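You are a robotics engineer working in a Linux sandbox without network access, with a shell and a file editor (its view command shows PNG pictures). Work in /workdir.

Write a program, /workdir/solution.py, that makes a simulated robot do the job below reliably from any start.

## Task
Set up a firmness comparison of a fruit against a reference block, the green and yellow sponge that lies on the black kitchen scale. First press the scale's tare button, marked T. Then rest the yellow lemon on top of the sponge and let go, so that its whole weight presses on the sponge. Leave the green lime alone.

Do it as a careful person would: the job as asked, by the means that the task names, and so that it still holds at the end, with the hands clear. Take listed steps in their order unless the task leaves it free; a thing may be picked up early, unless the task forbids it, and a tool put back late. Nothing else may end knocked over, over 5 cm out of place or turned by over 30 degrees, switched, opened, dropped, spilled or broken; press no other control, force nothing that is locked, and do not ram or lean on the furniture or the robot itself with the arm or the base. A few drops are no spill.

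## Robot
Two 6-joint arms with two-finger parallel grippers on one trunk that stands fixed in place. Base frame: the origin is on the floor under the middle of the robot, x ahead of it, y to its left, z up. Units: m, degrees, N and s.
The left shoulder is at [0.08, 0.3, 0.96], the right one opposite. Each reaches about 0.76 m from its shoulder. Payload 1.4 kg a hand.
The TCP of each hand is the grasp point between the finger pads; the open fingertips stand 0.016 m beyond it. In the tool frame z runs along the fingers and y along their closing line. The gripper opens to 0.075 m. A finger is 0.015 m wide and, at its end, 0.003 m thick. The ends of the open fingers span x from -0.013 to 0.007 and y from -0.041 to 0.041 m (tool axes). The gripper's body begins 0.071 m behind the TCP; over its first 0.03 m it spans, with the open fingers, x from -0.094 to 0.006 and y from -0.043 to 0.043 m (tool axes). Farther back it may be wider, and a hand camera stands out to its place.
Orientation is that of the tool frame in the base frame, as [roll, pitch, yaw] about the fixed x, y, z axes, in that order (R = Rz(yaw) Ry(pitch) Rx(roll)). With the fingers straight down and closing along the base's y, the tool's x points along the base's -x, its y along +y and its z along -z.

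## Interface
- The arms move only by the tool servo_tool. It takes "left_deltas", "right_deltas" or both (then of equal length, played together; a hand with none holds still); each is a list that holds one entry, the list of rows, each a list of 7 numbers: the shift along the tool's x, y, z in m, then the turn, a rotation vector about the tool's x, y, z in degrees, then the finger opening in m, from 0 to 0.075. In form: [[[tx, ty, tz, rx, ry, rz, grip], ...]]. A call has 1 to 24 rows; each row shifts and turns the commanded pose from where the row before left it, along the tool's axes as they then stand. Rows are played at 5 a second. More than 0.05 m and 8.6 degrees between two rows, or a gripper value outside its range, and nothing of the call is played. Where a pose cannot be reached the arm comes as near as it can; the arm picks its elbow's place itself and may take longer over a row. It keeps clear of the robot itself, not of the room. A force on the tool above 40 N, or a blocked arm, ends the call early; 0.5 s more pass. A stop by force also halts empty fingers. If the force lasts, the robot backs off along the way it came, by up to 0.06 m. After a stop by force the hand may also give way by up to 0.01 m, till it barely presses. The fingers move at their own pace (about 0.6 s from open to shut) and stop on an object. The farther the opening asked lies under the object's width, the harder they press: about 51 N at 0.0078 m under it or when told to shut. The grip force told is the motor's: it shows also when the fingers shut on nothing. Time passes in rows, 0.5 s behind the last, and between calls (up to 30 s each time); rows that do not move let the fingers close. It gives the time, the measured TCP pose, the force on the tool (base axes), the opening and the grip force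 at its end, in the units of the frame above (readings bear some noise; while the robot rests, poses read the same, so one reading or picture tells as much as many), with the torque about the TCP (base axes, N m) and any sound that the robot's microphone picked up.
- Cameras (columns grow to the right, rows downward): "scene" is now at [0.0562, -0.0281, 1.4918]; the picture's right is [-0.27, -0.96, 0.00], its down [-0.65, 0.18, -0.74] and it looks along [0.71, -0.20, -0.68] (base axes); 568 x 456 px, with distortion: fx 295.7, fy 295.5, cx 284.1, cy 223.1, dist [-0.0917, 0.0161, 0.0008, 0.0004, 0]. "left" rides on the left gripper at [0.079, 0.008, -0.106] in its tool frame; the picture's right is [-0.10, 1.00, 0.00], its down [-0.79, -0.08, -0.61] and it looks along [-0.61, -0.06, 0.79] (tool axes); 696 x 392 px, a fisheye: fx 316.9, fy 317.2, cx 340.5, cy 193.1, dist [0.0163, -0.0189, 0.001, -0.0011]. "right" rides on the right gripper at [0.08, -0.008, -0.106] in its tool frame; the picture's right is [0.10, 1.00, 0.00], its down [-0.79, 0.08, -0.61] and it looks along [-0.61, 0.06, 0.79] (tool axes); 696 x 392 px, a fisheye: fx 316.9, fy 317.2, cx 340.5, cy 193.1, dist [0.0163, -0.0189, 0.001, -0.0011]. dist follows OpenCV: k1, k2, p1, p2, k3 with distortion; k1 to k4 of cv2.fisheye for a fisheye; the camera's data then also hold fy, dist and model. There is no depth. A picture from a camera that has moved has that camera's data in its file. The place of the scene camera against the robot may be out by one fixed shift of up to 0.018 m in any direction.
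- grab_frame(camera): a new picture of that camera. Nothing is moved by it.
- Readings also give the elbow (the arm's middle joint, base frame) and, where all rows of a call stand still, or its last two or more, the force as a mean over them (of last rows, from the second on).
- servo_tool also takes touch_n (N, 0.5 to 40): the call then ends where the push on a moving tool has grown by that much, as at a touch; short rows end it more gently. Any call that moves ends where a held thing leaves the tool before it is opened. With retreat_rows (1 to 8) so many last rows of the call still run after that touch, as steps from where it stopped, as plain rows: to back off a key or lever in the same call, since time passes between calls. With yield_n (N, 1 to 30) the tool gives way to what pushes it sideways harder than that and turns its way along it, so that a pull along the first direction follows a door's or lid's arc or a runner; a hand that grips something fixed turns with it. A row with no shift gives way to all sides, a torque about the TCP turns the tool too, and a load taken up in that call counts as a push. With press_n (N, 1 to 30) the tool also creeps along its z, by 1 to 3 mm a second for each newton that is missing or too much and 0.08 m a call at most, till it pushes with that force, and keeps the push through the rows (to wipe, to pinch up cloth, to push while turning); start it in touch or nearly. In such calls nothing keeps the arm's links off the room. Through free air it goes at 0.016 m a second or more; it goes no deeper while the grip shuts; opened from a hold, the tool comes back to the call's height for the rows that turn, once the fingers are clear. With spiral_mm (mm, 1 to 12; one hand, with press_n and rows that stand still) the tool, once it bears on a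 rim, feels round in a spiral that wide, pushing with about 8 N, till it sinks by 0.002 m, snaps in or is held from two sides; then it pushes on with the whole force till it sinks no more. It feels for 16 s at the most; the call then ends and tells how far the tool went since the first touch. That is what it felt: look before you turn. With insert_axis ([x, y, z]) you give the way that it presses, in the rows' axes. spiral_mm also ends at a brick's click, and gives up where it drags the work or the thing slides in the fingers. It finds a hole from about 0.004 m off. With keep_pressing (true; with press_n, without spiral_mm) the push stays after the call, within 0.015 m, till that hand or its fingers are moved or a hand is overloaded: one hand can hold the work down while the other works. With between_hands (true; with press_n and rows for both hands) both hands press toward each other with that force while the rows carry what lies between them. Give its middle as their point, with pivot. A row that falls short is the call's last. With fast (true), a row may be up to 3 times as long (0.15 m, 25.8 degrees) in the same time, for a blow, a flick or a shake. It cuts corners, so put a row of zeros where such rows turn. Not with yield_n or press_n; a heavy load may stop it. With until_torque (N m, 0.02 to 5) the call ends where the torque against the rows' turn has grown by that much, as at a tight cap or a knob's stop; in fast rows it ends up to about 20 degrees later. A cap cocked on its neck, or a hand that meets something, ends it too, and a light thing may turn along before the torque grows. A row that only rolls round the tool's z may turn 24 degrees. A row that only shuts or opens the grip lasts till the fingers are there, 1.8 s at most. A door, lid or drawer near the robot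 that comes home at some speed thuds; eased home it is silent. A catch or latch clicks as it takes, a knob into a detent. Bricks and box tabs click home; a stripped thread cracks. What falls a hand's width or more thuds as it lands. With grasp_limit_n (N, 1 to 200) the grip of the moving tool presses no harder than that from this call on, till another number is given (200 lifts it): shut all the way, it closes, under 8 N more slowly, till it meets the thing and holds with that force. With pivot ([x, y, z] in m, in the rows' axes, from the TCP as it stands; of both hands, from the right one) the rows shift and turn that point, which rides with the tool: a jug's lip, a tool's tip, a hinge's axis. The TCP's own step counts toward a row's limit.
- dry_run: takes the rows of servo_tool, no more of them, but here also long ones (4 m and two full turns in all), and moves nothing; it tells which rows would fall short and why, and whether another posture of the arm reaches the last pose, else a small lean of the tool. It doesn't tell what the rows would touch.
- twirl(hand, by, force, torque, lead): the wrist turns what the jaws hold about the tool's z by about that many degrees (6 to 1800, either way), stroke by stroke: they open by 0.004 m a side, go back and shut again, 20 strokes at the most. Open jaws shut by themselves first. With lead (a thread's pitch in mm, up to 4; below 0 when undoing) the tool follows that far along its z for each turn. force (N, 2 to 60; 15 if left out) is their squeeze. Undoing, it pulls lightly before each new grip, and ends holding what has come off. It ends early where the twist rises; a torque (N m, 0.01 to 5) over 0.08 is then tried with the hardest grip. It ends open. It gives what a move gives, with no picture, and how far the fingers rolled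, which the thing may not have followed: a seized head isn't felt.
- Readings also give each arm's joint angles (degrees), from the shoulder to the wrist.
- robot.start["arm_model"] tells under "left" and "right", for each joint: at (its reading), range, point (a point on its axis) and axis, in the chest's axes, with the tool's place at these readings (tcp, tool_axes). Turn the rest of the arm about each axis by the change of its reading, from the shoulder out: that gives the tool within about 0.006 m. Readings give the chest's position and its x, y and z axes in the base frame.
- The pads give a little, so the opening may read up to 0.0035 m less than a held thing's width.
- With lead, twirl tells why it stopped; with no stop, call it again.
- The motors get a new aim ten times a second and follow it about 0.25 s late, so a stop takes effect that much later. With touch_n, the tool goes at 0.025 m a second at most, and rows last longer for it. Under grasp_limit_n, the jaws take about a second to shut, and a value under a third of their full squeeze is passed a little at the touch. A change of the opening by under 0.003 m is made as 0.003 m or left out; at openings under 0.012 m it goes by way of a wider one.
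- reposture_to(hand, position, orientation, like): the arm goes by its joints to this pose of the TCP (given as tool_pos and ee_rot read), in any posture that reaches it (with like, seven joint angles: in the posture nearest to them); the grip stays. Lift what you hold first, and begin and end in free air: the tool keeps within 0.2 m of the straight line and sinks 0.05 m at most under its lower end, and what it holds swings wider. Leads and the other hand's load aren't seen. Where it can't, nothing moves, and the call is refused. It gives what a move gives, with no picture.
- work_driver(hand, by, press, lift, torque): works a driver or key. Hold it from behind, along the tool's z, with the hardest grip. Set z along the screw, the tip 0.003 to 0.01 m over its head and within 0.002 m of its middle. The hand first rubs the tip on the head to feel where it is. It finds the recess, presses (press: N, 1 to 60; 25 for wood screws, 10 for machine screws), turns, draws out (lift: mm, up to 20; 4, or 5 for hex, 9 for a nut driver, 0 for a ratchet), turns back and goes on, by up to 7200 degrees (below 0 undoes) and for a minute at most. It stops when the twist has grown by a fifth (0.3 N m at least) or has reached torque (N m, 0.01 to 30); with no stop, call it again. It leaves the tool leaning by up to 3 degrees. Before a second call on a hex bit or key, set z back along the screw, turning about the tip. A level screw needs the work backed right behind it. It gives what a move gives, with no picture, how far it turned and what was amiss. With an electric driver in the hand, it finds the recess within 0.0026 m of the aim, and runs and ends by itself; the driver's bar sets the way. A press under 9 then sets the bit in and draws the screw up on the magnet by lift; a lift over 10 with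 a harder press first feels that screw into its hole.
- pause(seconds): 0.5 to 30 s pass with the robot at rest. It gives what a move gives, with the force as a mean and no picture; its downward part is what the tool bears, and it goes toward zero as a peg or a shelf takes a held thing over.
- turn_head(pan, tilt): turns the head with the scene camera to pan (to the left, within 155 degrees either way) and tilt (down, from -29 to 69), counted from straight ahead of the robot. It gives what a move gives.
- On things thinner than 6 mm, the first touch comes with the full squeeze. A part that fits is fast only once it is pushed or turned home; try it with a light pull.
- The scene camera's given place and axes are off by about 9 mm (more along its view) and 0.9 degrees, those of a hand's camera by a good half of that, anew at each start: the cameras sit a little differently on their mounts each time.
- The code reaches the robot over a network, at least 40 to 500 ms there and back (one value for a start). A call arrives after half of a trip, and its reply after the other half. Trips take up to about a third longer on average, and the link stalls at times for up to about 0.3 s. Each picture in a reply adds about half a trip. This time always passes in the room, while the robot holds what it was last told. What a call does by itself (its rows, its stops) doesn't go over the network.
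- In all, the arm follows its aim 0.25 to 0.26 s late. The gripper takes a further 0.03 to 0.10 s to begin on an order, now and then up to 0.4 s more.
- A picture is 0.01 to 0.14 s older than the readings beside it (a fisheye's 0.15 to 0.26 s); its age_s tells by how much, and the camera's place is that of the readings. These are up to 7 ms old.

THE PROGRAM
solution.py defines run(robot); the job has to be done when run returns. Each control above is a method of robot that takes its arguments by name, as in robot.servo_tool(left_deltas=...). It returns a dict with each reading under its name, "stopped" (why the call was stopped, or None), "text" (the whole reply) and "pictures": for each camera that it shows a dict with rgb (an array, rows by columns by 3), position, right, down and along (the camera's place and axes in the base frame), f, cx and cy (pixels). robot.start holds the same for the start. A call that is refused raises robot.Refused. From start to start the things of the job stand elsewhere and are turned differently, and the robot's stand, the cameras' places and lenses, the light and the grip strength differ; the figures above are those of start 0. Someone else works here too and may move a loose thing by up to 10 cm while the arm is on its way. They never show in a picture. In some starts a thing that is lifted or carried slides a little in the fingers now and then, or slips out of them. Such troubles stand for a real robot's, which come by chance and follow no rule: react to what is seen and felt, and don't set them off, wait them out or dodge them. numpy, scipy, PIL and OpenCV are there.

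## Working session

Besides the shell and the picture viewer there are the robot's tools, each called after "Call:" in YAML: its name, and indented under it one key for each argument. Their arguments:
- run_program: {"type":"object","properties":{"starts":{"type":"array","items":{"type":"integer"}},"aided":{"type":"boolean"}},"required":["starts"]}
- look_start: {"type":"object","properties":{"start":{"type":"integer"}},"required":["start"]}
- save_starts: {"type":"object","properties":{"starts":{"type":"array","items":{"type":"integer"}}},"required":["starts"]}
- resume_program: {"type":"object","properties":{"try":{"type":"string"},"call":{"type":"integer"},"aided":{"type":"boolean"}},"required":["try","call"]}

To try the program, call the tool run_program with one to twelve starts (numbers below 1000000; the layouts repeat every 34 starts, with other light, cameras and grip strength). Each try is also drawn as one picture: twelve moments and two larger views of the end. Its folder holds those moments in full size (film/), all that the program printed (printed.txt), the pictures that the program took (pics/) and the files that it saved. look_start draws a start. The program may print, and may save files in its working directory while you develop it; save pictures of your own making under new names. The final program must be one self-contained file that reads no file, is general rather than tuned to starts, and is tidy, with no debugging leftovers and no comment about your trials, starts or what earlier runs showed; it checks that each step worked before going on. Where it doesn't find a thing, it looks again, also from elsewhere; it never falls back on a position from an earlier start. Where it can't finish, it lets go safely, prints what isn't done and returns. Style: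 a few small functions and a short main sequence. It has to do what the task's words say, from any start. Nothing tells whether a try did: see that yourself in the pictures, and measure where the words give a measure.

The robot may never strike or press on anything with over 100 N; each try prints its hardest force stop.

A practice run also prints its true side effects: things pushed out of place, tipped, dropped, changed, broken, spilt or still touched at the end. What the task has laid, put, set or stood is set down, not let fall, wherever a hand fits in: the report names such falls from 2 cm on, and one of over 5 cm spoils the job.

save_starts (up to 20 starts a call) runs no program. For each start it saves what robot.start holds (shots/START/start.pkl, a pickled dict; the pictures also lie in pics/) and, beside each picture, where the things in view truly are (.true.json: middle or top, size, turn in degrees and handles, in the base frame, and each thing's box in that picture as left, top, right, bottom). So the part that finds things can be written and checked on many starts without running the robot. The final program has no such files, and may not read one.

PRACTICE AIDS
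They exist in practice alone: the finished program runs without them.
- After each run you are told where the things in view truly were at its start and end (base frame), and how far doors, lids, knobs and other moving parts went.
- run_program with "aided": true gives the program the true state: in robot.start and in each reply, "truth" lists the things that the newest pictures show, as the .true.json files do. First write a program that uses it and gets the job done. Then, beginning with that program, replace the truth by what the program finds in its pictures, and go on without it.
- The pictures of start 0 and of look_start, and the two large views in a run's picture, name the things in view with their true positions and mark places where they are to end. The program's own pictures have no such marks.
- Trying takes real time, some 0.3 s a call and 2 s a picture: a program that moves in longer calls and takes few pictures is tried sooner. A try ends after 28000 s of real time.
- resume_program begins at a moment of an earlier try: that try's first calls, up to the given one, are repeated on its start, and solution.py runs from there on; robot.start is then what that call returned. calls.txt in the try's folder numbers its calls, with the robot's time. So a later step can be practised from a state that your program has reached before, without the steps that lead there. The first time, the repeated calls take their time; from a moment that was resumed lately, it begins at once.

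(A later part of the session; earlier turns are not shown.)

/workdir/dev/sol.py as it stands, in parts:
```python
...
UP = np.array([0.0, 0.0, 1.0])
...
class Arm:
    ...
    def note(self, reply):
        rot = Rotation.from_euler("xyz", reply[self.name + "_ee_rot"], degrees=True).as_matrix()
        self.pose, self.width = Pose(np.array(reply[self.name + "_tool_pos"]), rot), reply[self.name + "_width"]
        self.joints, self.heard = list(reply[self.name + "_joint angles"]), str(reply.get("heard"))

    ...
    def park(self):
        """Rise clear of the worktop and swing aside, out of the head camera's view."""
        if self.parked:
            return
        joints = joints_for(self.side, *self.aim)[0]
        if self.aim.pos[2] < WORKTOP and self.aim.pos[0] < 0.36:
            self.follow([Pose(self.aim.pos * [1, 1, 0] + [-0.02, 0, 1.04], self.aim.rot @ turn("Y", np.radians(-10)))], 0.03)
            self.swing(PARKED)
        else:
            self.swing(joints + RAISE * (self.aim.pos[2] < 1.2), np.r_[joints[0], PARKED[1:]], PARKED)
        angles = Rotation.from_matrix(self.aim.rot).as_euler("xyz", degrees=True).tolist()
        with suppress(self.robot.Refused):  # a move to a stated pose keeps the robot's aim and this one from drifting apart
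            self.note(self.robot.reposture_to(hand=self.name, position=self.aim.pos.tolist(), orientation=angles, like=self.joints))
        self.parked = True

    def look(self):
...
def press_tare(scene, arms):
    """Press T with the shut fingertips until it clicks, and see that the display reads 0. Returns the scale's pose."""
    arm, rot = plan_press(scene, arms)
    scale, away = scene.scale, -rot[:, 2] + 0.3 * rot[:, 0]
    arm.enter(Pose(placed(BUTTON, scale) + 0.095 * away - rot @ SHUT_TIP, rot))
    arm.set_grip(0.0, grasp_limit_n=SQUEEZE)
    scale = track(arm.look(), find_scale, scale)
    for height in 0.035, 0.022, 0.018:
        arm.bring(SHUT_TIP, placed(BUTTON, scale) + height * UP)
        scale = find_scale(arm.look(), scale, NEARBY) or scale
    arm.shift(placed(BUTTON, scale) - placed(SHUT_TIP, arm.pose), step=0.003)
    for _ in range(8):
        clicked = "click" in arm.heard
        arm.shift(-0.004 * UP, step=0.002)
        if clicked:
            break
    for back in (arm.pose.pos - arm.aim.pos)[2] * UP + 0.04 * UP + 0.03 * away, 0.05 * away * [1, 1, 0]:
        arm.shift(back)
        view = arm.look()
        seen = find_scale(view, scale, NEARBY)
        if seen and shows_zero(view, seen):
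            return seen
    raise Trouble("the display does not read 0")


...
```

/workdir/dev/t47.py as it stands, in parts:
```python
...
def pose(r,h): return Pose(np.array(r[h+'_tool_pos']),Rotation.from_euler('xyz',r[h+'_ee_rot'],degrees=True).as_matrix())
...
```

View /workdir/dev/z.png

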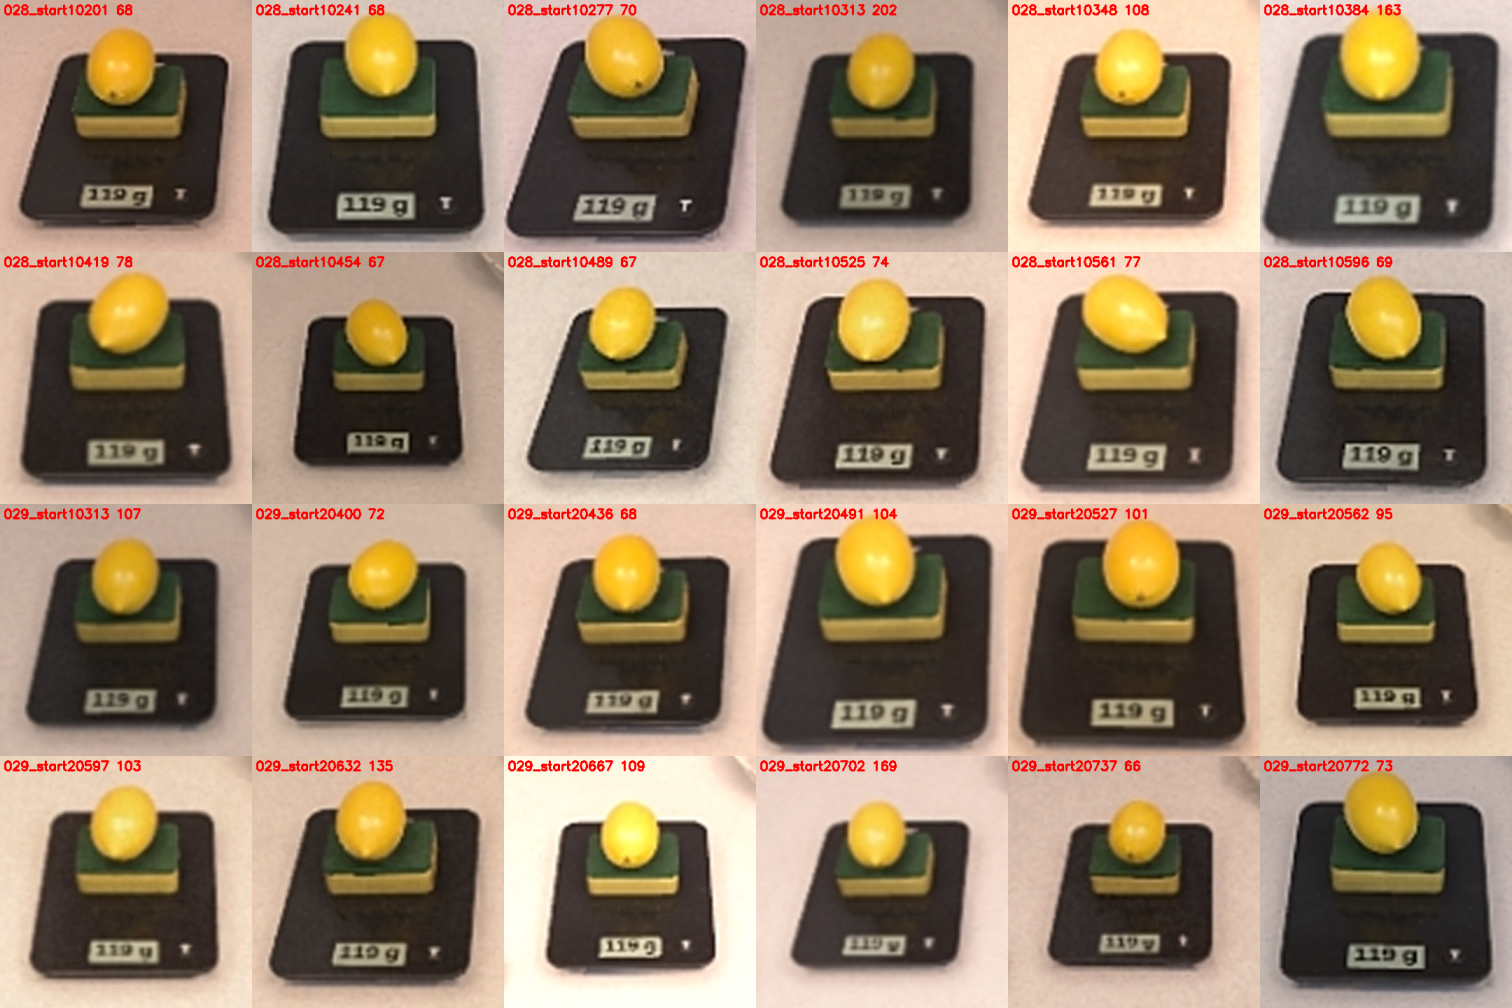

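```bash
cd /workdir/dev; python - <<'E'
s=open('sol.py').read()
def rep(old,new):
    global s
    assert s.count(old)==1,old
    s=s.replace(old,new)
rep('''        angles = Rotation.from_matrix(self.aim.rot).as_euler("xyz", degrees=True).tolist()
        with suppress(self.robot.Refused):  # a move to a stated pose keeps the robot's aim and this one from drifting apart
            self.note(self.robot.reposture_to(hand=self.name, position=self.aim.pos.tolist(), orientation=angles, like=self.joints))
        self.parked = True
''','''        self.restate_aim()
        self.parked = True

    def restate_aim(self):
        """Tell the aim as a whole pose, so that the errors of relative rows do not add up."""
        position, angles = self.aim.pos.tolist(), Rotation.from_matrix(self.aim.rot).as_euler("xyz", degrees=True).tolist()
        with suppress(self.robot.Refused):
            self.note(self.robot.reposture_to(hand=self.name, position=position, orientation=angles, like=self.joints))
''')
rep('''    for back in (arm.pose.pos - arm.aim.pos)[2] * UP + 0.04 * UP + 0.03 * away, 0.05 * away * [1, 1, 0]:
''','''    release = (arm.pose.pos - arm.aim.pos)[2] * UP
    for back in release + 0.04 * UP + 0.03 * away, 0.05 * away * [1, 1, 0]:
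''')
open('sol.py','w').write(s)
import ast,re
t=ast.parse(s)
names=[n.name for n in ast.walk(t) if isinstance(n,(ast.FunctionDef,ast.ClassDef))]+[x.id for n in t.body if isinstance(n,ast.Assign) for tg in n.targets for x in ast.walk(tg) if isinstance(x,ast.Name)]+[a.asname or a.name for n in t.body if isinstance(n,(ast.Import,ast.ImportFrom)) for a in n.names]
print('used once:',[n for n in names if len(re.findall(r'\b'+n+r'\b',s))<2])
print(max(map(len,s.split('\n'))),len(s.split('\n')))
E
grep -nE "open\(|pickle|truth|print\(|#" sol.py; sed -n '/^def track/,$p' sol.py; cp sol.py ../solution.py; python -c "
print([(n,n%34) for n in [30600+l+34*k for k,l in enumerate([3,4,5,6,8,10,13,18,20,24,33,14])]])"
```

```text
used once: ['run']
127 736
35:# Shapes of the things, in m. The scale's origin is the middle of its display, the sponge's the middle of its top.
58:# Seeing
234:# The arms
407:# The worktop and the choice of hand poses
412:BALLS = np.array([  # round hand and forearm: x, y, z in the tool frame, radius, share of the way on to the shoulder
514:# The steps
632:    aside = 0.005 * across ** 3 * np.sign(along)  # room for the near end of a slanting lemon
702:            print(f"Looking afresh: {trouble}.")
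729:        print("Not done: the scale is not tared, and the lemon is not on the sponge.")
731:        print("Not done: the scale is tared, but the lemon was not seen resting on the sponge.")
733:        print("The scale is tared and the lemon rests on the sponge, but the display does not show its weight.")
735:        print("Done: the scale is tared, the lemon rests on the sponge and the display shows its weight.")
def track(view, find, known, leeway=0.08):
    """Where a hand camera now shows a thing that should be about where it was."""
    seen = find(view, known, NEARBY)
    if seen is None or np.linalg.norm((seen.pos - known.pos)[:2]) > leeway:
        raise Trouble(f"the {find.__name__.removeprefix('find_')} is not where it was")
    return seen


def press_tare(scene, arms):
    """Press T with the shut fingertips until it clicks, and see that the display reads 0. Returns the scale's pose."""
    arm, rot = plan_press(scene, arms)
    scale, away = scene.scale, -rot[:, 2] + 0.3 * rot[:, 0]
    arm.enter(Pose(placed(BUTTON, scale) + 0.095 * away - rot @ SHUT_TIP, rot))
    arm.set_grip(0.0, grasp_limit_n=SQUEEZE)
    scale = track(arm.look(), find_scale, scale)
    for height in 0.035, 0.022, 0.018:
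        arm.bring(SHUT_TIP, placed(BUTTON, scale) + height * UP)
        scale = find_scale(arm.look(), scale, NEARBY) or scale
    arm.shift(placed(BUTTON, scale) - placed(SHUT_TIP, arm.pose), step=0.003)
    for _ in range(8):
        clicked = "click" in arm.heard
        arm.shift(-0.004 * UP, step=0.002)
        if clicked:
            break
    release = (arm.pose.pos - arm.aim.pos)[2] * UP
    for back in release + 0.04 * UP + 0.03 * away, 0.05 * away * [1, 1, 0]:
        arm.shift(back)
        view = arm.look()
        seen = find_scale(view, scale, NEARBY)
        if seen and shows_zero(view, seen):
            return seen
    raise Trouble("the display does not read 0")


def in_hand(arm, lemon):
    return Pose((lemon.pos - arm.pose.pos) @ arm.pose.rot, arm.pose.rot.T @ lemon.rot)


def in_room(arm, held):
    return Pose(placed(held.pos, arm.pose), arm.pose.rot @ held.rot)


def grasp(arm, lemon, rot):
    """Close in on the lemon by sight and take it. Returns its pose in the tool frame."""
    arm.enter(Pose(lemon.pos - STAND_OFF * rot[:, 2], rot))
    lemon = track(arm.look(), find_lemon, lemon, leeway=0.045)
    _, across, along = lemon.rot[:, 0] @ rot
    if abs(across) > 0.88:
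        raise Trouble("the lemon lies across the fingers")
    aside = 0.005 * across ** 3 * np.sign(along)  # room for the near end of a slanting lemon
    for ahead in 0.055, 0.025, 0.0:
        arm.bring(np.array([0.0, aside, ahead]), lemon.pos)
        lemon = track(arm.look(), find_lemon, lemon, leeway=0.025)
    if np.linalg.norm(in_hand(arm, lemon).pos) > 0.012:
        raise Trouble("the lemon is not between the fingers")
    arm.set_grip(0.0, 0.0, 0.0, grasp_limit_n=SQUEEZE)
    if not holding(arm):
        raise Trouble("the fingers missed the lemon")
    return in_hand(arm, lemon)


def carry(arm, goal, height):
    """Lift the hand to the height, and bring it level until it stands over the goal pose."""
    way = np.linspace(*([*pos[:2], height, np.arctan2(-rot[0, 1], rot[1, 1]), np.arcsin(-rot[2, 0])]
                        for pos, rot in (arm.aim, goal)), 8)
    arm.follow([arm.within_reach(point[:3], hand_rot(*point[3:])) for point in way], step=0.012)
    if not holding(arm):
        raise Trouble("the lemon slipped out")


def lower_at(arm, goal, height):
    carry(arm, goal, height)
    arm.bring(np.zeros(3), goal.pos + 0.012 * UP)


def lower_onto_sponge(arm, held, sponge, rot, height):
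    """Come down along the fingers by sight, until the lemon hangs just over the middle of the sponge."""
    slant = rot[:, 2] / rot[2, 2]
    carry(arm, Pose(sponge.pos + CLEARANCE * slant, rot), height)
    for gap in 0.025 * slant, 0.012 * UP:
        view = arm.look()
        held, sponge = in_hand(arm, track(view, find_lemon, in_room(arm, held))), track(view, find_sponge, sponge)
        arm.bring(held.pos, placed(RADIUS * UP, sponge) + gap)


def move_lemon(scene, arms):
    """Move the lemon onto the sponge; if that fails, put it back.

    It goes to a better spot first if the hand cannot get there, or if the grip is too wide to open clear of it."""
    arm, take, put, spot = plan_move(scene, arms)
    held = grasp(arm, scene.lemon, take)
    source = Pose(arm.pose.pos, take)
    height = source.pos[2] - scene.lemon.pos[2] + scene.sponge.pos[2] + RADIUS + CLEARANCE
    try:
        if put is None or arm.width > WIDEST:
            lower_at(arm, Pose(source.pos + spot.pos - scene.lemon.pos, spot.rot), height)
        else:
            lower_onto_sponge(arm, held, scene.sponge, put, height)
    except Trouble:
        if holding(arm):
            lower_at(arm, source, height)
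        raise
    let_go(arm)


def tare(robot, arms):
    """Tare the scale. Returns the head camera's share of the gap between where it and the hand saw the scale."""
    before = survey(robot, arms, np.zeros(3))
    scale = press_tare(before, arms)
    after = survey(robot, arms, np.zeros(3))
    return 0.6 * min(((scale.pos - scene.scale.pos) * [1, 1, 0] for scene in (before, after)), key=np.linalg.norm)


def attempt(step, *arguments, times=1):
    """What the step returns, or None if it runs into trouble each time."""
    for _ in range(times):
        try:
            return step(*arguments)
        except Trouble as trouble:
            print(f"Looking afresh: {trouble}.")
    return None


def undisturbed(first, now):
    return np.linalg.norm(now.pos - first.pos) < 0.025 and abs(now.rot[:, 0] @ first.rot[:, 0]) > np.cos(0.3)


def rest_lemon(robot, arms, offset):
    """Move the lemon until it lies on the sponge with the hands clear. Returns the scene as last seen.

    While the display lacks its weight it is set down anew, unless that has begun to shift the sponge."""
    first = scene = attempt(survey, robot, arms, offset, times=3)
    for move in range(14):
        if scene is None or scene.resting and (scene.weighed or move > 9 or not undisturbed(first.sponge, scene.sponge)):
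            break
        attempt(move_lemon, scene, arms)
        scene = attempt(survey, robot, arms, offset, times=3)
    return scene


def run(robot):
    arms = [Arm(robot, "left", 1), Arm(robot, "right", -1)]
    offset = attempt(tare, robot, arms, times=6)
    scene = None if offset is None else rest_lemon(robot, arms, offset)
    attempt(clear_hands, arms, times=3)
    if offset is None:
        print("Not done: the scale is not tared, and the lemon is not on the sponge.")
    elif not (scene and scene.resting):
        print("Not done: the scale is tared, but the lemon was not seen resting on the sponge.")
    elif not scene.weighed:
        print("The scale is tared and the lemon rests on the sponge, but the display does not show its weight.")
    else:
        print("Done: the scale is tared, the lemon rests on the sponge and the display shows its weight.")
[(30603, 3), (30638, 4), (30673, 5), (30708, 6), (30744, 8), (30780, 10), (30817, 13), (30856, 18), (30892, 20), (30930, 24), (30973, 33), (30988, 14)]
```

```bash
cd /workdir && cmp solution.py dev/sol.py && echo same && wc -l solution.py && cat solution.py
```

```text
same
735 solution.py
"""Tare the kitchen scale, then rest the lemon on the sponge that lies on it."""
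from collections import namedtuple
from contextlib import suppress
from itertools import accumulate

import cv2
import numpy as np
from scipy import ndimage
from scipy.optimize import least_squares
from scipy.spatial import ConvexHull
from scipy.spatial.transform import Rotation

Pose = namedtuple("Pose", "pos rot")
UP = np.array([0.0, 0.0, 1.0])


class Trouble(Exception):
    """A step did not work; the job goes on from a fresh look."""


def turn(axes, *angles):
    angles = np.stack(np.broadcast_arrays(*angles), axis=-1)
    matrices = Rotation.from_euler(axes, angles.reshape(-1, len(axes))).as_matrix()
    return matrices.reshape(angles.shape[:-1] + (3, 3))


def placed(points, pose):
    return pose.pos + points @ pose.rot.T


def yaw_of(pose):
    return np.arctan2(pose.rot[1, 0], pose.rot[0, 0])


# Shapes of the things, in m. The scale's origin is the middle of its display, the sponge's the middle of its top.

def slab(half_x, half_y, corner, heights, middle_x=0.0):
    arc = np.linspace(0, np.pi / 2, 5)
    return np.array([[middle_x + sx * (half_x - corner + corner * np.cos(a)), sy * (half_y - corner + corner * np.sin(a)), z]
                     for sx in (-1, 1) for sy in (-1, 1) for a in arc for z in heights])


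def spindle(half_length, radius, tip):
    along, around = np.mgrid[0:np.pi:17j, 0:2 * np.pi:29j].reshape(2, -1)
    ring = radius * np.sin(along)
    return np.vstack([np.c_[half_length * np.cos(along), ring * np.cos(around), ring * np.sin(around)], [tip, 0, 0]])


WORKTOP, SCALE_TOP, SPONGE_TOP, RADIUS = 0.910, 0.928, 0.959, 0.0286
LEMON = spindle(0.0383, RADIUS, 0.046)
DISPLAY = slab(0.012, 0.0302, 0.0, [0.0005])
PLATE = slab(0.110, 0.085, 0.02, [-0.007, -0.001], middle_x=0.087)
BUTTON = np.array([0.001, -0.055, 0.003])
SCOURER = slab(0.030, 0.046, 0.003, [-0.006, 0.0])
FOAM = slab(0.030, 0.046, 0.0, [-0.030, -0.006])


# Seeing

ZOOM = 2
LYING = np.array([0.1, 0.25, 0.003, 0.03, 0.03, 0.5])
NEARBY = np.array([0.025, 0.025, 0.02, 0.07, 0.07, 0.2])


class View:
    """A white-balanced picture with its camera, whose place is corrected by offset."""

    def __init__(self, picture, offset):
        self.eye = picture["position"] + offset
        self.axes = Rotation.from_matrix(np.c_[picture["right"], picture["down"], picture["along"]]).as_matrix()
        self.lens = cv2.fisheye if picture["model"] == "fisheye" else cv2
        self.focal, self.dist = picture["f"], np.array(picture["dist"], float)
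        self.matrix = np.array([[ZOOM * picture["f"], 0, ZOOM * (picture["cx"] + 0.5) - 0.5],
                                [0, ZOOM * picture["fy"], ZOOM * (picture["cy"] + 0.5) - 0.5], [0, 0, 1]])
        rgb = cv2.resize(picture["rgb"].astype(np.float32), None, fx=ZOOM, fy=ZOOM, interpolation=cv2.INTER_CUBIC)
        rgb = cv2.GaussianBlur(rgb, (0, 0), 1.0).clip(1)
        sample = rgb[::7, ::7].reshape(-1, 3)
        level = np.percentile(sample[:, 1], 90)
        plain = sample[(sample.max(axis=1) < 250) & (sample.min(axis=1) > 0.45 * level)]
        red, green, blue = cv2.split(rgb / np.float32(level * np.median(plain / plain[:, 1:2], axis=0)))
        red = np.where(rgb[..., 0] > 250, np.maximum(red, green), red)
        self.grey, self.bright = (red + green + blue) / 3, np.maximum(red, green)
        self.hue = green / red
        self.tint = tint = np.minimum(red, green) - blue
        greenness = cv2.GaussianBlur(green - 1.04 * np.maximum(red, blue), (0, 0), 1.2)
        self.yellow = (tint > 0.28 * red) & (tint > 0.055) & (self.hue > 0.7) & (tint > 0.4 * grown(tint, 3))
        self.vivid = grown(ndimage.minimum_filter(self.yellow & (tint > 0.51 * red), 7), 9)
        self.green = (greenness > 0.008) & (greenness > 0.3 * grown(greenness, 4)) & ~self.yellow

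    def rays(self, pixels):
        flat = self.lens.undistortPoints(np.array(pixels, float).reshape(-1, 1, 2).copy(), self.matrix, self.dist)[:, 0]
        rays = np.c_[flat, np.ones(len(flat))] @ self.axes.T
        return rays / np.linalg.norm(rays, axis=1, keepdims=True)

    def pixels(self, points):
        local = ((points - self.eye) @ self.axes).reshape(-1, 1, 3).copy()
        pixels = self.lens.projectPoints(local, np.zeros(3), np.zeros(3), self.matrix, self.dist)[0]
        return pixels.reshape(points.shape[:-1] + (2,))

    def sample(self, image, points, order=0, unseen=0):
        return ndimage.map_coordinates(image, np.moveaxis(self.pixels(points)[..., ::-1], -1, 0), order=order, cval=unseen)

    def outline(self, patch, where=True):
        """Rays through a patch's outline, without what the picture's rim cuts off."""
        contours = cv2.findContours(patch.astype(np.uint8), cv2.RETR_EXTERNAL, cv2.CHAIN_APPROX_NONE)[0]
        pixels = max(contours, key=len, default=np.empty((0, 1, 2), int))[:, 0]
        inner = np.pad((patch & where)[4:-4, 4:-4], 4)
        pixels = pixels[inner[pixels[:, 1], pixels[:, 0]]]
        return self.rays(pixels[::len(pixels) // 100 + 1]) if len(pixels) else np.empty((0, 3))


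def grown(image, by):
    return ndimage.maximum_filter(image, 2 * by + 1)


def patches(mask, most=25):
    labels = ndimage.label(mask)[0]
    sizes = np.bincount(labels.ravel())[1:]
    return [labels == index + 1 for index in np.argsort(-sizes)[:most] if sizes[index] > 120]


def hull(patch):
    corners = cv2.convexHull(cv2.findNonZero(patch.astype(np.uint8)))
    return cv2.fillConvexPoly(np.zeros(patch.shape, np.uint8), corners, 1) > 0


def adjoining(patch, mask):
    """The patches of a mask that touch the given patch."""
    labels = ndimage.label(mask)[0]
    return mask & np.isin(labels, labels[grown(patch, 4)])


def outside(view, rays, points):
    """How many pixels each ray lies outside the silhouette of a convex body."""
    sights = points - view.eye
    frame = np.linalg.svd(sights.mean(axis=0)[None])[2].T
    frame[:, 0] *= np.sign(sights.mean(axis=0) @ frame[:, 0])
    body, probes = (v[:, 1:] / v[:, :1].clip(1e-3) for v in (sights @ frame, rays @ frame))
    edges = ConvexHull(body, qhull_options="QJ").equations
    return (probes @ edges[:, :2].T + edges[:, 2]).max(axis=1) * view.focal


def fit(view, parts, guess, spread):
    """Move a thing until the silhouettes of its parts (outline rays, convex body) match the outlines.

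    spread tells how far its place and turn may be from the guess. Returns a score from 0 to 1 and the pose."""
    ray, middle = parts[0][0].mean(axis=0), guess.rot @ parts[0][1].mean(axis=0)
    weighted = ray / spread[:3] ** 2
    origin = view.eye + ray * (weighted @ (guess.pos + middle - view.eye)) / (weighted @ ray) - middle

    def posed(x):
        return Pose(origin + x[:3], Rotation.from_rotvec(x[3:]).as_matrix() @ guess.rot)

    def misfit(x):
        return np.concatenate([outside(view, rays, placed(body, posed(x))) for rays, body in parts])

    x, prior = np.zeros(6), np.diag(3 / spread)
    for tolerance in np.geomspace(15, 0.7, 14):
        error, *nudged = (misfit(x + step) for step in 1e-4 * np.eye(7, 6, -1))
        slope, weight = (nudged - error).T / 1e-4, 1 / np.hypot(1, error / tolerance)
        x -= np.linalg.lstsq(np.vstack([slope * weight[:, None], prior]), np.r_[error * weight, prior @ x], rcond=None)[0]
    plausible = np.abs(np.r_[posed(x).pos - guess.pos, x[3:]] / spread).max() < 3
    rays, points = (np.vstack(column) for column in zip(*parts))
    shown = np.linalg.norm(np.ptp(rays, axis=0)) * np.linalg.norm(posed(x).pos - view.eye) > 0.5 * np.ptp(points, axis=0).max()
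    return (plausible and shown) * np.mean(1 / (1 + (misfit(x) / 1.5) ** 2)), posed(x)


def best_fit(view, candidates, guess, spread, turns, least):
    """The pose that fits one of the candidates best, tried from several turns; None if its score is too low."""
    fits = [fit(view, parts, Pose(guess.pos, turn("Z", angle) @ guess.rot), spread)
            for parts in candidates if min(len(rays) for rays, _ in parts) > 8 for angle in turns]
    score, pose = max(fits, key=lambda found: found[0], default=(0, None))
    return pose if score > least else None


def find_scale(view, guess, spread):
    """The scale shows as a light display within a dark plate; from nearby the display alone places it."""
    candidates = []
    for dark in view.grey < 0.35, view.grey < 0.47, view.grey < 0.58:
        for display in patches(~dark & (view.tint < 0.22 * view.grey), 12):
            if np.median(view.hue[display]) > 0.99 and display.sum() > 0.5 * hull(display).sum():
                candidates.append([(view.outline(hull(display)), DISPLAY)])
                if spread is LYING:
                    candidates[-1].append((view.outline(adjoining(display, dark)), PLATE))
    if spread is LYING:
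        return best_fit(view, candidates, guess, spread, np.arange(4) * np.pi / 2, 0.6)
    return best_fit(view, candidates, guess, spread, [0], 0.88)


def find_sponge(view, guess, spread):
    """The sponge shows as a pale yellow band, brighter than its mirror image, that borders on its green scourer."""
    candidates = []
    for pale in patches(adjoining(view.green, view.yellow & ~view.vivid & (view.hue < 1.1)), 6):
        band = pale & (view.tint > 0.5 * np.percentile(view.tint[pale], 90))
        clear = ~grown(view.yellow & ~pale, 6)
        for top in accumulate(patches(adjoining(band, view.green), 2), np.logical_or):
            candidates.append([(view.outline(hull(top), clear), SCOURER), (view.outline(band, clear & ~grown(top, 4)), FOAM)])
    return best_fit(view, candidates, guess, spread, np.arange(4 if spread is LYING else 1) * np.pi / 4, 0.42)


def find_lemon(view, guess, spread):
    """The lemon has a vivid core, less green than a lime and less red than an orange, and a paler yellow rim."""
    candidates = []
    for core in patches(view.vivid, 8):
        if 0.76 < np.median(view.hue[core]) < 1.03:
            fruit = view.yellow & grown(hull(core), int(0.12 * core.sum() ** 0.5))
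            bleeding = ndimage.binary_dilation(~fruit & (view.grey < 0.45), iterations=2)
            candidates.append([(view.outline(fruit & ~bleeding, ~grown(view.yellow & ~fruit, 4)), LEMON)])
    return best_fit(view, candidates, guess, spread, np.arange(8) * np.pi / 4, 0.38)


def display_ink(view, scale):
    """The display's dark figures, seen square on, at 2 pixels a millimetre."""
    x, y = np.mgrid[0.0105:-0.0105:42j, 0.028:-0.028:112j]
    face = view.sample(view.grey, placed(np.stack([x, y, 0 * x + 0.0005], axis=-1), scale), order=1, unseen=np.nan)
    return face < np.mean(np.nanpercentile(face, [3, 70]))


def shows_zero(view, scale):
    """Whether the display's first figure is a 0, the only one with a hole over most of its height."""
    figures = sorted(patches(display_ink(view, scale)), key=lambda figure: np.nonzero(figure)[1].min())
    if len(figures) != 2:
        return False
    hole = ndimage.binary_fill_holes(figures[0]) & ~figures[0]
    return hole.any(axis=1).sum() > 0.52 * figures[0].any(axis=1).sum()


def shows_weight(view, scale):
    """Whether the figures spread over the display, as those of a fruit's weight do and a single 0 does not."""
    columns = np.nonzero(display_ink(view, scale)[8:-8, 4:-4])[1]
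    return len(columns) > 0 and columns.std() > 24


# The arms

OPEN = 0.075
UPPER_ARM, FOREARM, FOREARM_BEND, WRIST_LINK = 0.264, 0.2522, 0.2402, 0.074
SHOULDER = np.array([0.06, 0.3, 0.96])
WRIST = np.array([-0.044, 0.0, -0.1663])
FORWARD = np.array([[0.0, 0, 1], [0, 1, 0], [-1, 0, 0]])
LOWEST, HIGHEST = np.radians([[-80, -88, 2, -88, -88, -118], [80, 118, 175, 88, 88, 118]])
PARKED = np.radians([-45, -20, 85, 72, 0, 0])
RAISE = np.radians([0, -20, 0, 0, 0, 0])
SHUT_TIP = np.array([0.003, 0.0, 0.016])
OPEN_TIPS = np.array([[0.006, 0.039, 0.016], [0.006, -0.039, 0.016]])


def hand_rot(heading, lean):
    """Fingers that lean from straight down toward the heading and close along a level line."""
    return turn("ZY", heading, np.pi / 2 - lean) @ FORWARD


def joints_for(side, pos, rot):
    """The joints (swing, shoulder, elbow, wrist pitch, yaw, roll) for tool poses, and the reach to spare in m."""
    x, y, z = np.moveaxis(pos + rot @ WRIST - SHOULDER * [1, side, 1], -1, 0)
    swing = np.arctan2(y, x)
    local = turn("Z", -swing) @ rot @ FORWARD.T
    pitch = np.arctan2(-local[..., 2, 0], local[..., 0, 0])
    yaw = np.arcsin(np.clip(local[..., 1, 0], -1, 1))
    roll = np.arctan2(-local[..., 1, 2], local[..., 1, 1])
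    out, up = np.hypot(x, y) - 0.02 - WRIST_LINK * np.cos(pitch), z + WRIST_LINK * np.sin(pitch)
    span = np.hypot(out, up)
    bend = np.arccos(np.clip((span ** 2 - UPPER_ARM ** 2 - FOREARM ** 2) / (2 * UPPER_ARM * FOREARM), -1, 1))
    shoulder = np.arctan2(out, up) - np.arctan2(FOREARM * np.sin(bend), UPPER_ARM + FOREARM * np.cos(bend))
    elbow = bend + FOREARM_BEND
    joints = np.stack([-side * swing, shoulder, elbow, pitch - shoulder - elbow + np.pi / 2, yaw, roll], axis=-1)
    play = np.minimum(joints - LOWEST, HIGHEST - joints).min(axis=-1)
    return joints, np.minimum(UPPER_ARM + FOREARM - 0.002 - span, 0.2 * play)


def pose_at(side, joints):
    swing, shoulder, elbow, wrist, yaw, roll = joints
    slopes = np.array([shoulder, shoulder + elbow - FOREARM_BEND, shoulder + elbow + wrist])
    links = np.array([UPPER_ARM, FOREARM, WRIST_LINK])
    plane = turn("Z", -side * swing)
    rot = plane @ turn("YZX", slopes[2] - np.pi / 2, yaw, roll) @ FORWARD
    centre = plane @ [0.02 + links @ np.sin(slopes), 0, links @ np.cos(slopes)]
    return Pose(SHOULDER * [1, side, 1] + centre - rot @ WRIST, rot)


class Arm:
    """One arm: aim is the pose it was last told, pose the one it reads."""

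    def __init__(self, robot, name, side):
        self.robot, self.name, self.side = robot, name, side
        self.grip, self.lens_shift, self.parked = OPEN, None, False
        self.note(robot.start)
        self.aim = self.pose

    def note(self, reply):
        rot = Rotation.from_euler("xyz", reply[self.name + "_ee_rot"], degrees=True).as_matrix()
        self.pose, self.width = Pose(np.array(reply[self.name + "_tool_pos"]), rot), reply[self.name + "_width"]
        self.joints, self.heard = list(reply[self.name + "_joint angles"]), str(reply.get("heard"))

    def play(self, rows, **options):
        for first in range(0, len(rows), 24):
            reply = self.robot.servo_tool(**{self.name + "_deltas": [rows[first:first + 24]]}, **options)
            self.note(reply)
            if reply["stopped"]:
                self.aim = self.pose
                raise Trouble(f"the {self.name} arm stopped short: {reply['stopped']}")

    def follow(self, poses, step):
        if min(joints_for(self.side, *pose)[1] for pose in poses) < -0.001:
            raise Trouble(f"the {self.name} arm cannot reach far enough")
        rows = []
        for pos, rot in poses:
            shift, spin = pos - self.aim.pos, Rotation.from_matrix(self.aim.rot.T @ rot).as_rotvec()
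< truncated lines 312-419 >
...0, -0.118, 0.020, 0], [*WRIST, 0.045, 0.18], [*WRIST, 0.040, 0.34]])


def over(points, pose, body, rim=0.0):
    """Whether points lie over a thing's footprint, grown by rim."""
    local = ((points - pose.pos) @ pose.rot)[..., :2]
    return ((local > body.min(axis=0)[:2] - rim) & (local < body.max(axis=0)[:2] + rim)).all(axis=-1)


class Scene:
    """Where scale, sponge and lemon lie, whether the display shows a weight, and what room other things leave."""

    def __init__(self, view, scale, sponge, lemon, weighed):
        self.scale, self.sponge, self.lemon, self.weighed = scale, sponge, lemon, weighed
        self.resting = lemon.pos[2] > sponge.pos[2] + RADIUS / 2 and over(lemon.pos, sponge, SCOURER, -0.012)
        cells = CORNER + CELL * np.moveaxis(np.indices((66, 131, 28)), 0, -1)
        edges = ndimage.gaussian_gradient_magnitude(np.log(view.grey + 0.05), 2) > 0.010
        smooth = ndimage.label(~ndimage.maximum_filter(edges, 7))[0]
        beside = view.sample(smooth, cells[..., 0, :][over(cells[..., 0, :], scale, PLATE, 0.06)])
        bare = ndimage.maximum_filter(smooth == np.bincount(beside, beside > 0).argmax(), 7).astype(np.uint8)
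        for body in placed(PLATE, scale), placed(SCOURER, sponge), placed(LEMON, lemon):
            outline = cv2.convexHull(view.pixels(np.vstack([body, body * [1, 1, 0] + WORKTOP * UP])).astype(np.int32))
            cv2.polylines(cv2.fillConvexPoly(bare, outline, 1), [outline], True, 1, 20)
        hidden = view.sample(bare, cells) == 0
        worktop = ndimage.binary_closing(np.pad(~hidden[..., 0], 15), np.ones((1, 31)))[15:-15, 15:-15]
        worktop = ndimage.binary_erosion(np.logical_or.accumulate(worktop), iterations=2)
        taken = ndimage.binary_opening(worktop & hidden[..., :3].all(axis=2), np.ones((3, 3)))
        solid = np.logical_and.accumulate(hidden, axis=2) & taken[..., None]
        for pose, body in (scale, PLATE), (sponge, SCOURER):
            solid |= over(cells, pose, body, 0.003) & (cells[..., 2] < pose.pos[2] + CELL / 2)
        free = ndimage.distance_transform_edt(worktop & ~solid[..., 1]) * CELL > 0.065
        self.spots = cells[::3, ::4, 0][free[::3, ::4]] + RADIUS * UP
        solid[..., 0] = True
        self.room = ndimage.distance_transform_edt(~solid) * CELL

    def costs(self, side, points):
        """How awkward it is to work at each point with each heading and lean: for lack of reach or of room."""
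        rot = hand_rot(HEADINGS[:, None], LEANS)
        ways = np.stack(np.broadcast_arrays(0, -STAND_OFF * rot[..., 2], LIFT * UP))
        pos = points[:, None, None] + ways[:, None]
        spare = joints_for(side, pos[:2], rot)[1].min(axis=0)
        balls = pos[..., None, :] + BALLS[:, :3] @ rot.swapaxes(-1, -2)
        balls += BALLS[:, 4:] * (SHOULDER * [1, side, 1] - balls)
        room = ndimage.map_coordinates(self.room, np.moveaxis(balls - CORNER, -1, 0) / CELL, order=1, mode="nearest")
        crowding = np.clip(1 - (room - BALLS[:, 3]) / (0.008 + 0.6 * BALLS[:, 3]), 0, None)
        straining = np.clip(1 - spare / 0.03, 0, None)
        return 4 * (crowding ** 2 + crowding ** 4).sum(axis=-1).max(axis=0) + 8 * straining ** 2 + 100 * (spare < 0.008)


def cheapest(cost):
    """The index and the hand's turn for the least of costs that are laid out by index, heading and lean."""
    index, heading, lean = np.unravel_index(cost.argmin(), cost.shape)
    return index, hand_rot(HEADINGS[heading], LEANS[lean])


def plan_press(scene, arms):
    """The arm and the hand's turn for pressing the tare button."""
    button = placed(BUTTON, scene.scale) + 0.025 * UP
    facing = HEADINGS[:, None] - yaw_of(scene.scale)
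    cost = np.stack([scene.costs(arm.side, button[None])[0] for arm in arms])
    cost += (np.sin(facing / 2) / 0.4) ** 2 + ((LEANS - 0.45) / 0.3) ** 2
    if cost.min() > 30:
        raise Trouble("the tare button is out of reach")
    arm, rot = cheapest(cost)
    return arms[arm], rot


def skew_cost(angle):
    """The cost of taking the lemon with its long axis turned by angle from the hand's heading."""
    return (np.sin(angle) / 0.5) ** 2 + (np.sin(angle) / 0.65) ** 8 + 100 * (np.abs(np.sin(angle)) > 0.84)


def plan_move(scene, arms):
    """The arm, its turns at the lemon and over the sponge, and the pose at a spot where the lemon is easier to take.

    There is no turn over the sponge if the lemon should go to that spot first."""
    spots = np.vstack([scene.lemon.pos, scene.spots[np.linalg.norm(scene.spots - scene.sponge.pos, axis=1) < 0.3]])
    cost = np.stack([scene.costs(arm.side, np.vstack([scene.sponge.pos + RADIUS * UP, spots])) for arm in arms])
    tipping = ((LEANS[:, None] - LEANS) / 0.2) ** 2
    to_sponge = (cost[:, 0].min(axis=1)[:, None] + tipping).min(axis=2)
    regrasp = (cost[:, 1:] + to_sponge[:, None, None]).min(axis=(0, 3))
    regrasp += 3 + 3 * np.linalg.norm(spots - scene.lemon.pos, axis=1)[:, None]
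    plans = []
    for arm, sites in zip(arms, cost + 0.2 * HEADINGS[:, None] ** 2):
        for lean, take in enumerate(sites[1].T + skew_cost(yaw_of(scene.lemon) - HEADINGS)):
            heading = HEADINGS[take.argmin()]
            skew = yaw_of(scene.lemon) - heading
            onward = (regrasp[:, None] + skew_cost(HEADINGS[:, None] + skew - HEADINGS)).min(axis=2)
            direct = sites[:1] + tipping[lean] + 20 * (abs(np.sin(skew)) > 0.65)
            detour = sites[1:] + tipping[lean] + onward[..., None]
            plans.append((take.min() + min(direct.min(), detour.min()), arm, hand_rot(heading, LEANS[lean]), direct, detour))
    total, arm, take, direct, detour = min(plans, key=lambda plan: plan[0])
    if total > 35:
        raise Trouble("there is no safe way to bring the lemon to the sponge")
    spot, rot = cheapest(detour)
    return arm, take, cheapest(direct)[1] if direct.min() < detour.min() else None, Pose(spots[spot], rot)


# The steps

SQUEEZE, CLEARANCE, WIDEST = 14, 0.045, 0.064
MIDDLE = np.array([0.62, 0.0, 0.0])


def holding(arm):
    return arm.grip == 0 and arm.width > 1.4 * RADIUS


def let_go(arm):
    """Set the lemon down on what lies below, open slowly, rise off its sides and draw back."""
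    arm.touch_down()
    openings = arm.width + np.array([0.003, 0.003, 0.006, 0.006, 0.01, 0.014])
    arm.set_grip(*openings[openings < OPEN - 0.004], OPEN, OPEN)
    arm.follow([arm.within_reach(arm.aim.pos + 0.025 * UP, arm.aim.rot)], step=0.004)
    arm.shift(-0.06 * arm.aim.rot[:, 2])


def clear_hands(arms):
    for arm in arms:
        if holding(arm):
            let_go(arm)
        arm.park()
        if arm.grip < OPEN:
            arm.set_grip(OPEN)


def outlooks(robot, arms, offset):
    """Views of the worktop: from the head, turned to and fro, and then from each hand."""
    for pan, tilt in (0, 50), (20, 44), (-20, 44):
        robot.turn_head(pan=pan, tilt=tilt)
        yield View(robot.grab_frame(camera="scene")["pictures"]["scene"], offset)
    for arm in arms:
        arm.enter(Pose(np.array([0.33, 0.15 * arm.side, 1.07]), hand_rot(-0.3 * arm.side, 0.3)))
        view = arm.look()
        arm.park()
        yield view


def lying(view, find, level):
    return find(view, Pose(MIDDLE + level * UP, np.eye(3)), LYING)


def locate_lemon(view, scale, sponge):
    """The lemon, be it on the sponge, on the scale or on the worktop."""
    for support, body in (sponge, SCOURER), (scale, PLATE):
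        lemon = lying(view, find_lemon, support.pos[2] + RADIUS)
        if lemon and over(lemon.pos, support, body, -0.005):
            return lemon
    return lying(view, find_lemon, WORKTOP + RADIUS)


def survey(robot, arms, offset):
    """Take the hands out of the way and look until scale, sponge and lemon are found."""
    clear_hands(arms)
    first = scale = sponge = None
    for view in outlooks(robot, arms, offset):
        first = first or view
        if scale is None:
            scale = lying(view, find_scale, SCALE_TOP)
            weighed = scale and shows_weight(view, scale)
        sponge = sponge or lying(view, find_sponge, SPONGE_TOP)
        lemon = scale and sponge and locate_lemon(view, scale, sponge)
        if lemon:
            return Scene(first, scale, sponge, lemon, weighed)
    raise Trouble("the scale, the sponge or the lemon is nowhere to be seen")


def track(view, find, known, leeway=0.08):
    """Where a hand camera now shows a thing that should be about where it was."""
    seen = find(view, known, NEARBY)
    if seen is None or np.linalg.norm((seen.pos - known.pos)[:2]) > leeway:
        raise Trouble(f"the {find.__name__.removeprefix('find_')} is not where it was")
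    return seen


def press_tare(scene, arms):
    """Press T with the shut fingertips until it clicks, and see that the display reads 0. Returns the scale's pose."""
    arm, rot = plan_press(scene, arms)
    scale, away = scene.scale, -rot[:, 2] + 0.3 * rot[:, 0]
    arm.enter(Pose(placed(BUTTON, scale) + 0.095 * away - rot @ SHUT_TIP, rot))
    arm.set_grip(0.0, grasp_limit_n=SQUEEZE)
    scale = track(arm.look(), find_scale, scale)
    for height in 0.035, 0.022, 0.018:
        arm.bring(SHUT_TIP, placed(BUTTON, scale) + height * UP)
        scale = find_scale(arm.look(), scale, NEARBY) or scale
    arm.shift(placed(BUTTON, scale) - placed(SHUT_TIP, arm.pose), step=0.003)
    for _ in range(8):
        clicked = "click" in arm.heard
        arm.shift(-0.004 * UP, step=0.002)
        if clicked:
            break
    release = (arm.pose.pos - arm.aim.pos)[2] * UP
    for back in release + 0.04 * UP + 0.03 * away, 0.05 * away * [1, 1, 0]:
        arm.shift(back)
        view = arm.look()
        seen = find_scale(view, scale, NEARBY)
        if seen and shows_zero(view, seen):
            return seen
    raise Trouble("the display does not read 0")


def in_hand(arm, lemon):
    return Pose((lemon.pos - arm.pose.pos) @ arm.pose.rot, arm.pose.rot.T @ lemon.rot)


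def in_room(arm, held):
    return Pose(placed(held.pos, arm.pose), arm.pose.rot @ held.rot)


def grasp(arm, lemon, rot):
    """Close in on the lemon by sight and take it. Returns its pose in the tool frame."""
    arm.enter(Pose(lemon.pos - STAND_OFF * rot[:, 2], rot))
    lemon = track(arm.look(), find_lemon, lemon, leeway=0.045)
    _, across, along = lemon.rot[:, 0] @ rot
    if abs(across) > 0.88:
        raise Trouble("the lemon lies across the fingers")
    aside = 0.005 * across ** 3 * np.sign(along)  # room for the near end of a slanting lemon
    for ahead in 0.055, 0.025, 0.0:
        arm.bring(np.array([0.0, aside, ahead]), lemon.pos)
        lemon = track(arm.look(), find_lemon, lemon, leeway=0.025)
    if np.linalg.norm(in_hand(arm, lemon).pos) > 0.012:
        raise Trouble("the lemon is not between the fingers")
    arm.set_grip(0.0, 0.0, 0.0, grasp_limit_n=SQUEEZE)
    if not holding(arm):
        raise Trouble("the fingers missed the lemon")
    return in_hand(arm, lemon)


def carry(arm, goal, height):
    """Lift the hand to the height, and bring it level until it stands over the goal pose."""
    way = np.linspace(*([*pos[:2], height, np.arctan2(-rot[0, 1], rot[1, 1]), np.arcsin(-rot[2, 0])]
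                        for pos, rot in (arm.aim, goal)), 8)
    arm.follow([arm.within_reach(point[:3], hand_rot(*point[3:])) for point in way], step=0.012)
    if not holding(arm):
        raise Trouble("the lemon slipped out")


def lower_at(arm, goal, height):
    carry(arm, goal, height)
    arm.bring(np.zeros(3), goal.pos + 0.012 * UP)


def lower_onto_sponge(arm, held, sponge, rot, height):
    """Come down along the fingers by sight, until the lemon hangs just over the middle of the sponge."""
    slant = rot[:, 2] / rot[2, 2]
    carry(arm, Pose(sponge.pos + CLEARANCE * slant, rot), height)
    for gap in 0.025 * slant, 0.012 * UP:
        view = arm.look()
        held, sponge = in_hand(arm, track(view, find_lemon, in_room(arm, held))), track(view, find_sponge, sponge)
        arm.bring(held.pos, placed(RADIUS * UP, sponge) + gap)


def move_lemon(scene, arms):
    """Move the lemon onto the sponge; if that fails, put it back.

    It goes to a better spot first if the hand cannot get there, or if the grip is too wide to open clear of it."""
    arm, take, put, spot = plan_move(scene, arms)
    held = grasp(arm, scene.lemon, take)
    source = Pose(arm.pose.pos, take)
    height = source.pos[2] - scene.lemon.pos[2] + scene.sponge.pos[2] + RADIUS + CLEARANCE
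    try:
        if put is None or arm.width > WIDEST:
            lower_at(arm, Pose(source.pos + spot.pos - scene.lemon.pos, spot.rot), height)
        else:
            lower_onto_sponge(arm, held, scene.sponge, put, height)
    except Trouble:
        if holding(arm):
            lower_at(arm, source, height)
        raise
    let_go(arm)


def tare(robot, arms):
    """Tare the scale. Returns the head camera's share of the gap between where it and the hand saw the scale."""
    before = survey(robot, arms, np.zeros(3))
    scale = press_tare(before, arms)
    after = survey(robot, arms, np.zeros(3))
    return 0.6 * min(((scale.pos - scene.scale.pos) * [1, 1, 0] for scene in (before, after)), key=np.linalg.norm)


def attempt(step, *arguments, times=1):
    """What the step returns, or None if it runs into trouble each time."""
    for _ in range(times):
        try:
            return step(*arguments)
        except Trouble as trouble:
            print(f"Looking afresh: {trouble}.")
    return None


def undisturbed(first, now):
    return np.linalg.norm(now.pos - first.pos) < 0.025 and abs(now.rot[:, 0] @ first.rot[:, 0]) > np.cos(0.3)


def rest_lemon(robot, arms, offset):
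    """Move the lemon until it lies on the sponge with the hands clear. Returns the scene as last seen.

    While the display lacks its weight it is set down anew, unless that has begun to shift the sponge."""
    first = scene = attempt(survey, robot, arms, offset, times=3)
    for move in range(14):
        if scene is None or scene.resting and (scene.weighed or move > 9 or not undisturbed(first.sponge, scene.sponge)):
            break
        attempt(move_lemon, scene, arms)
        scene = attempt(survey, robot, arms, offset, times=3)
    return scene


def run(robot):
    arms = [Arm(robot, "left", 1), Arm(robot, "right", -1)]
    offset = attempt(tare, robot, arms, times=6)
    scene = None if offset is None else rest_lemon(robot, arms, offset)
    attempt(clear_hands, arms, times=3)
    if offset is None:
        print("Not done: the scale is not tared, and the lemon is not on the sponge.")
    elif not (scene and scene.resting):
        print("Not done: the scale is tared, but the lemon was not seen resting on the sponge.")
    elif not scene.weighed:
        print("The scale is tared and the lemon rests on the sponge, but the display does not show its weight.")
    else:
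        print("Done: the scale is tared, the lemon rests on the sponge and the display shows its weight.")
```

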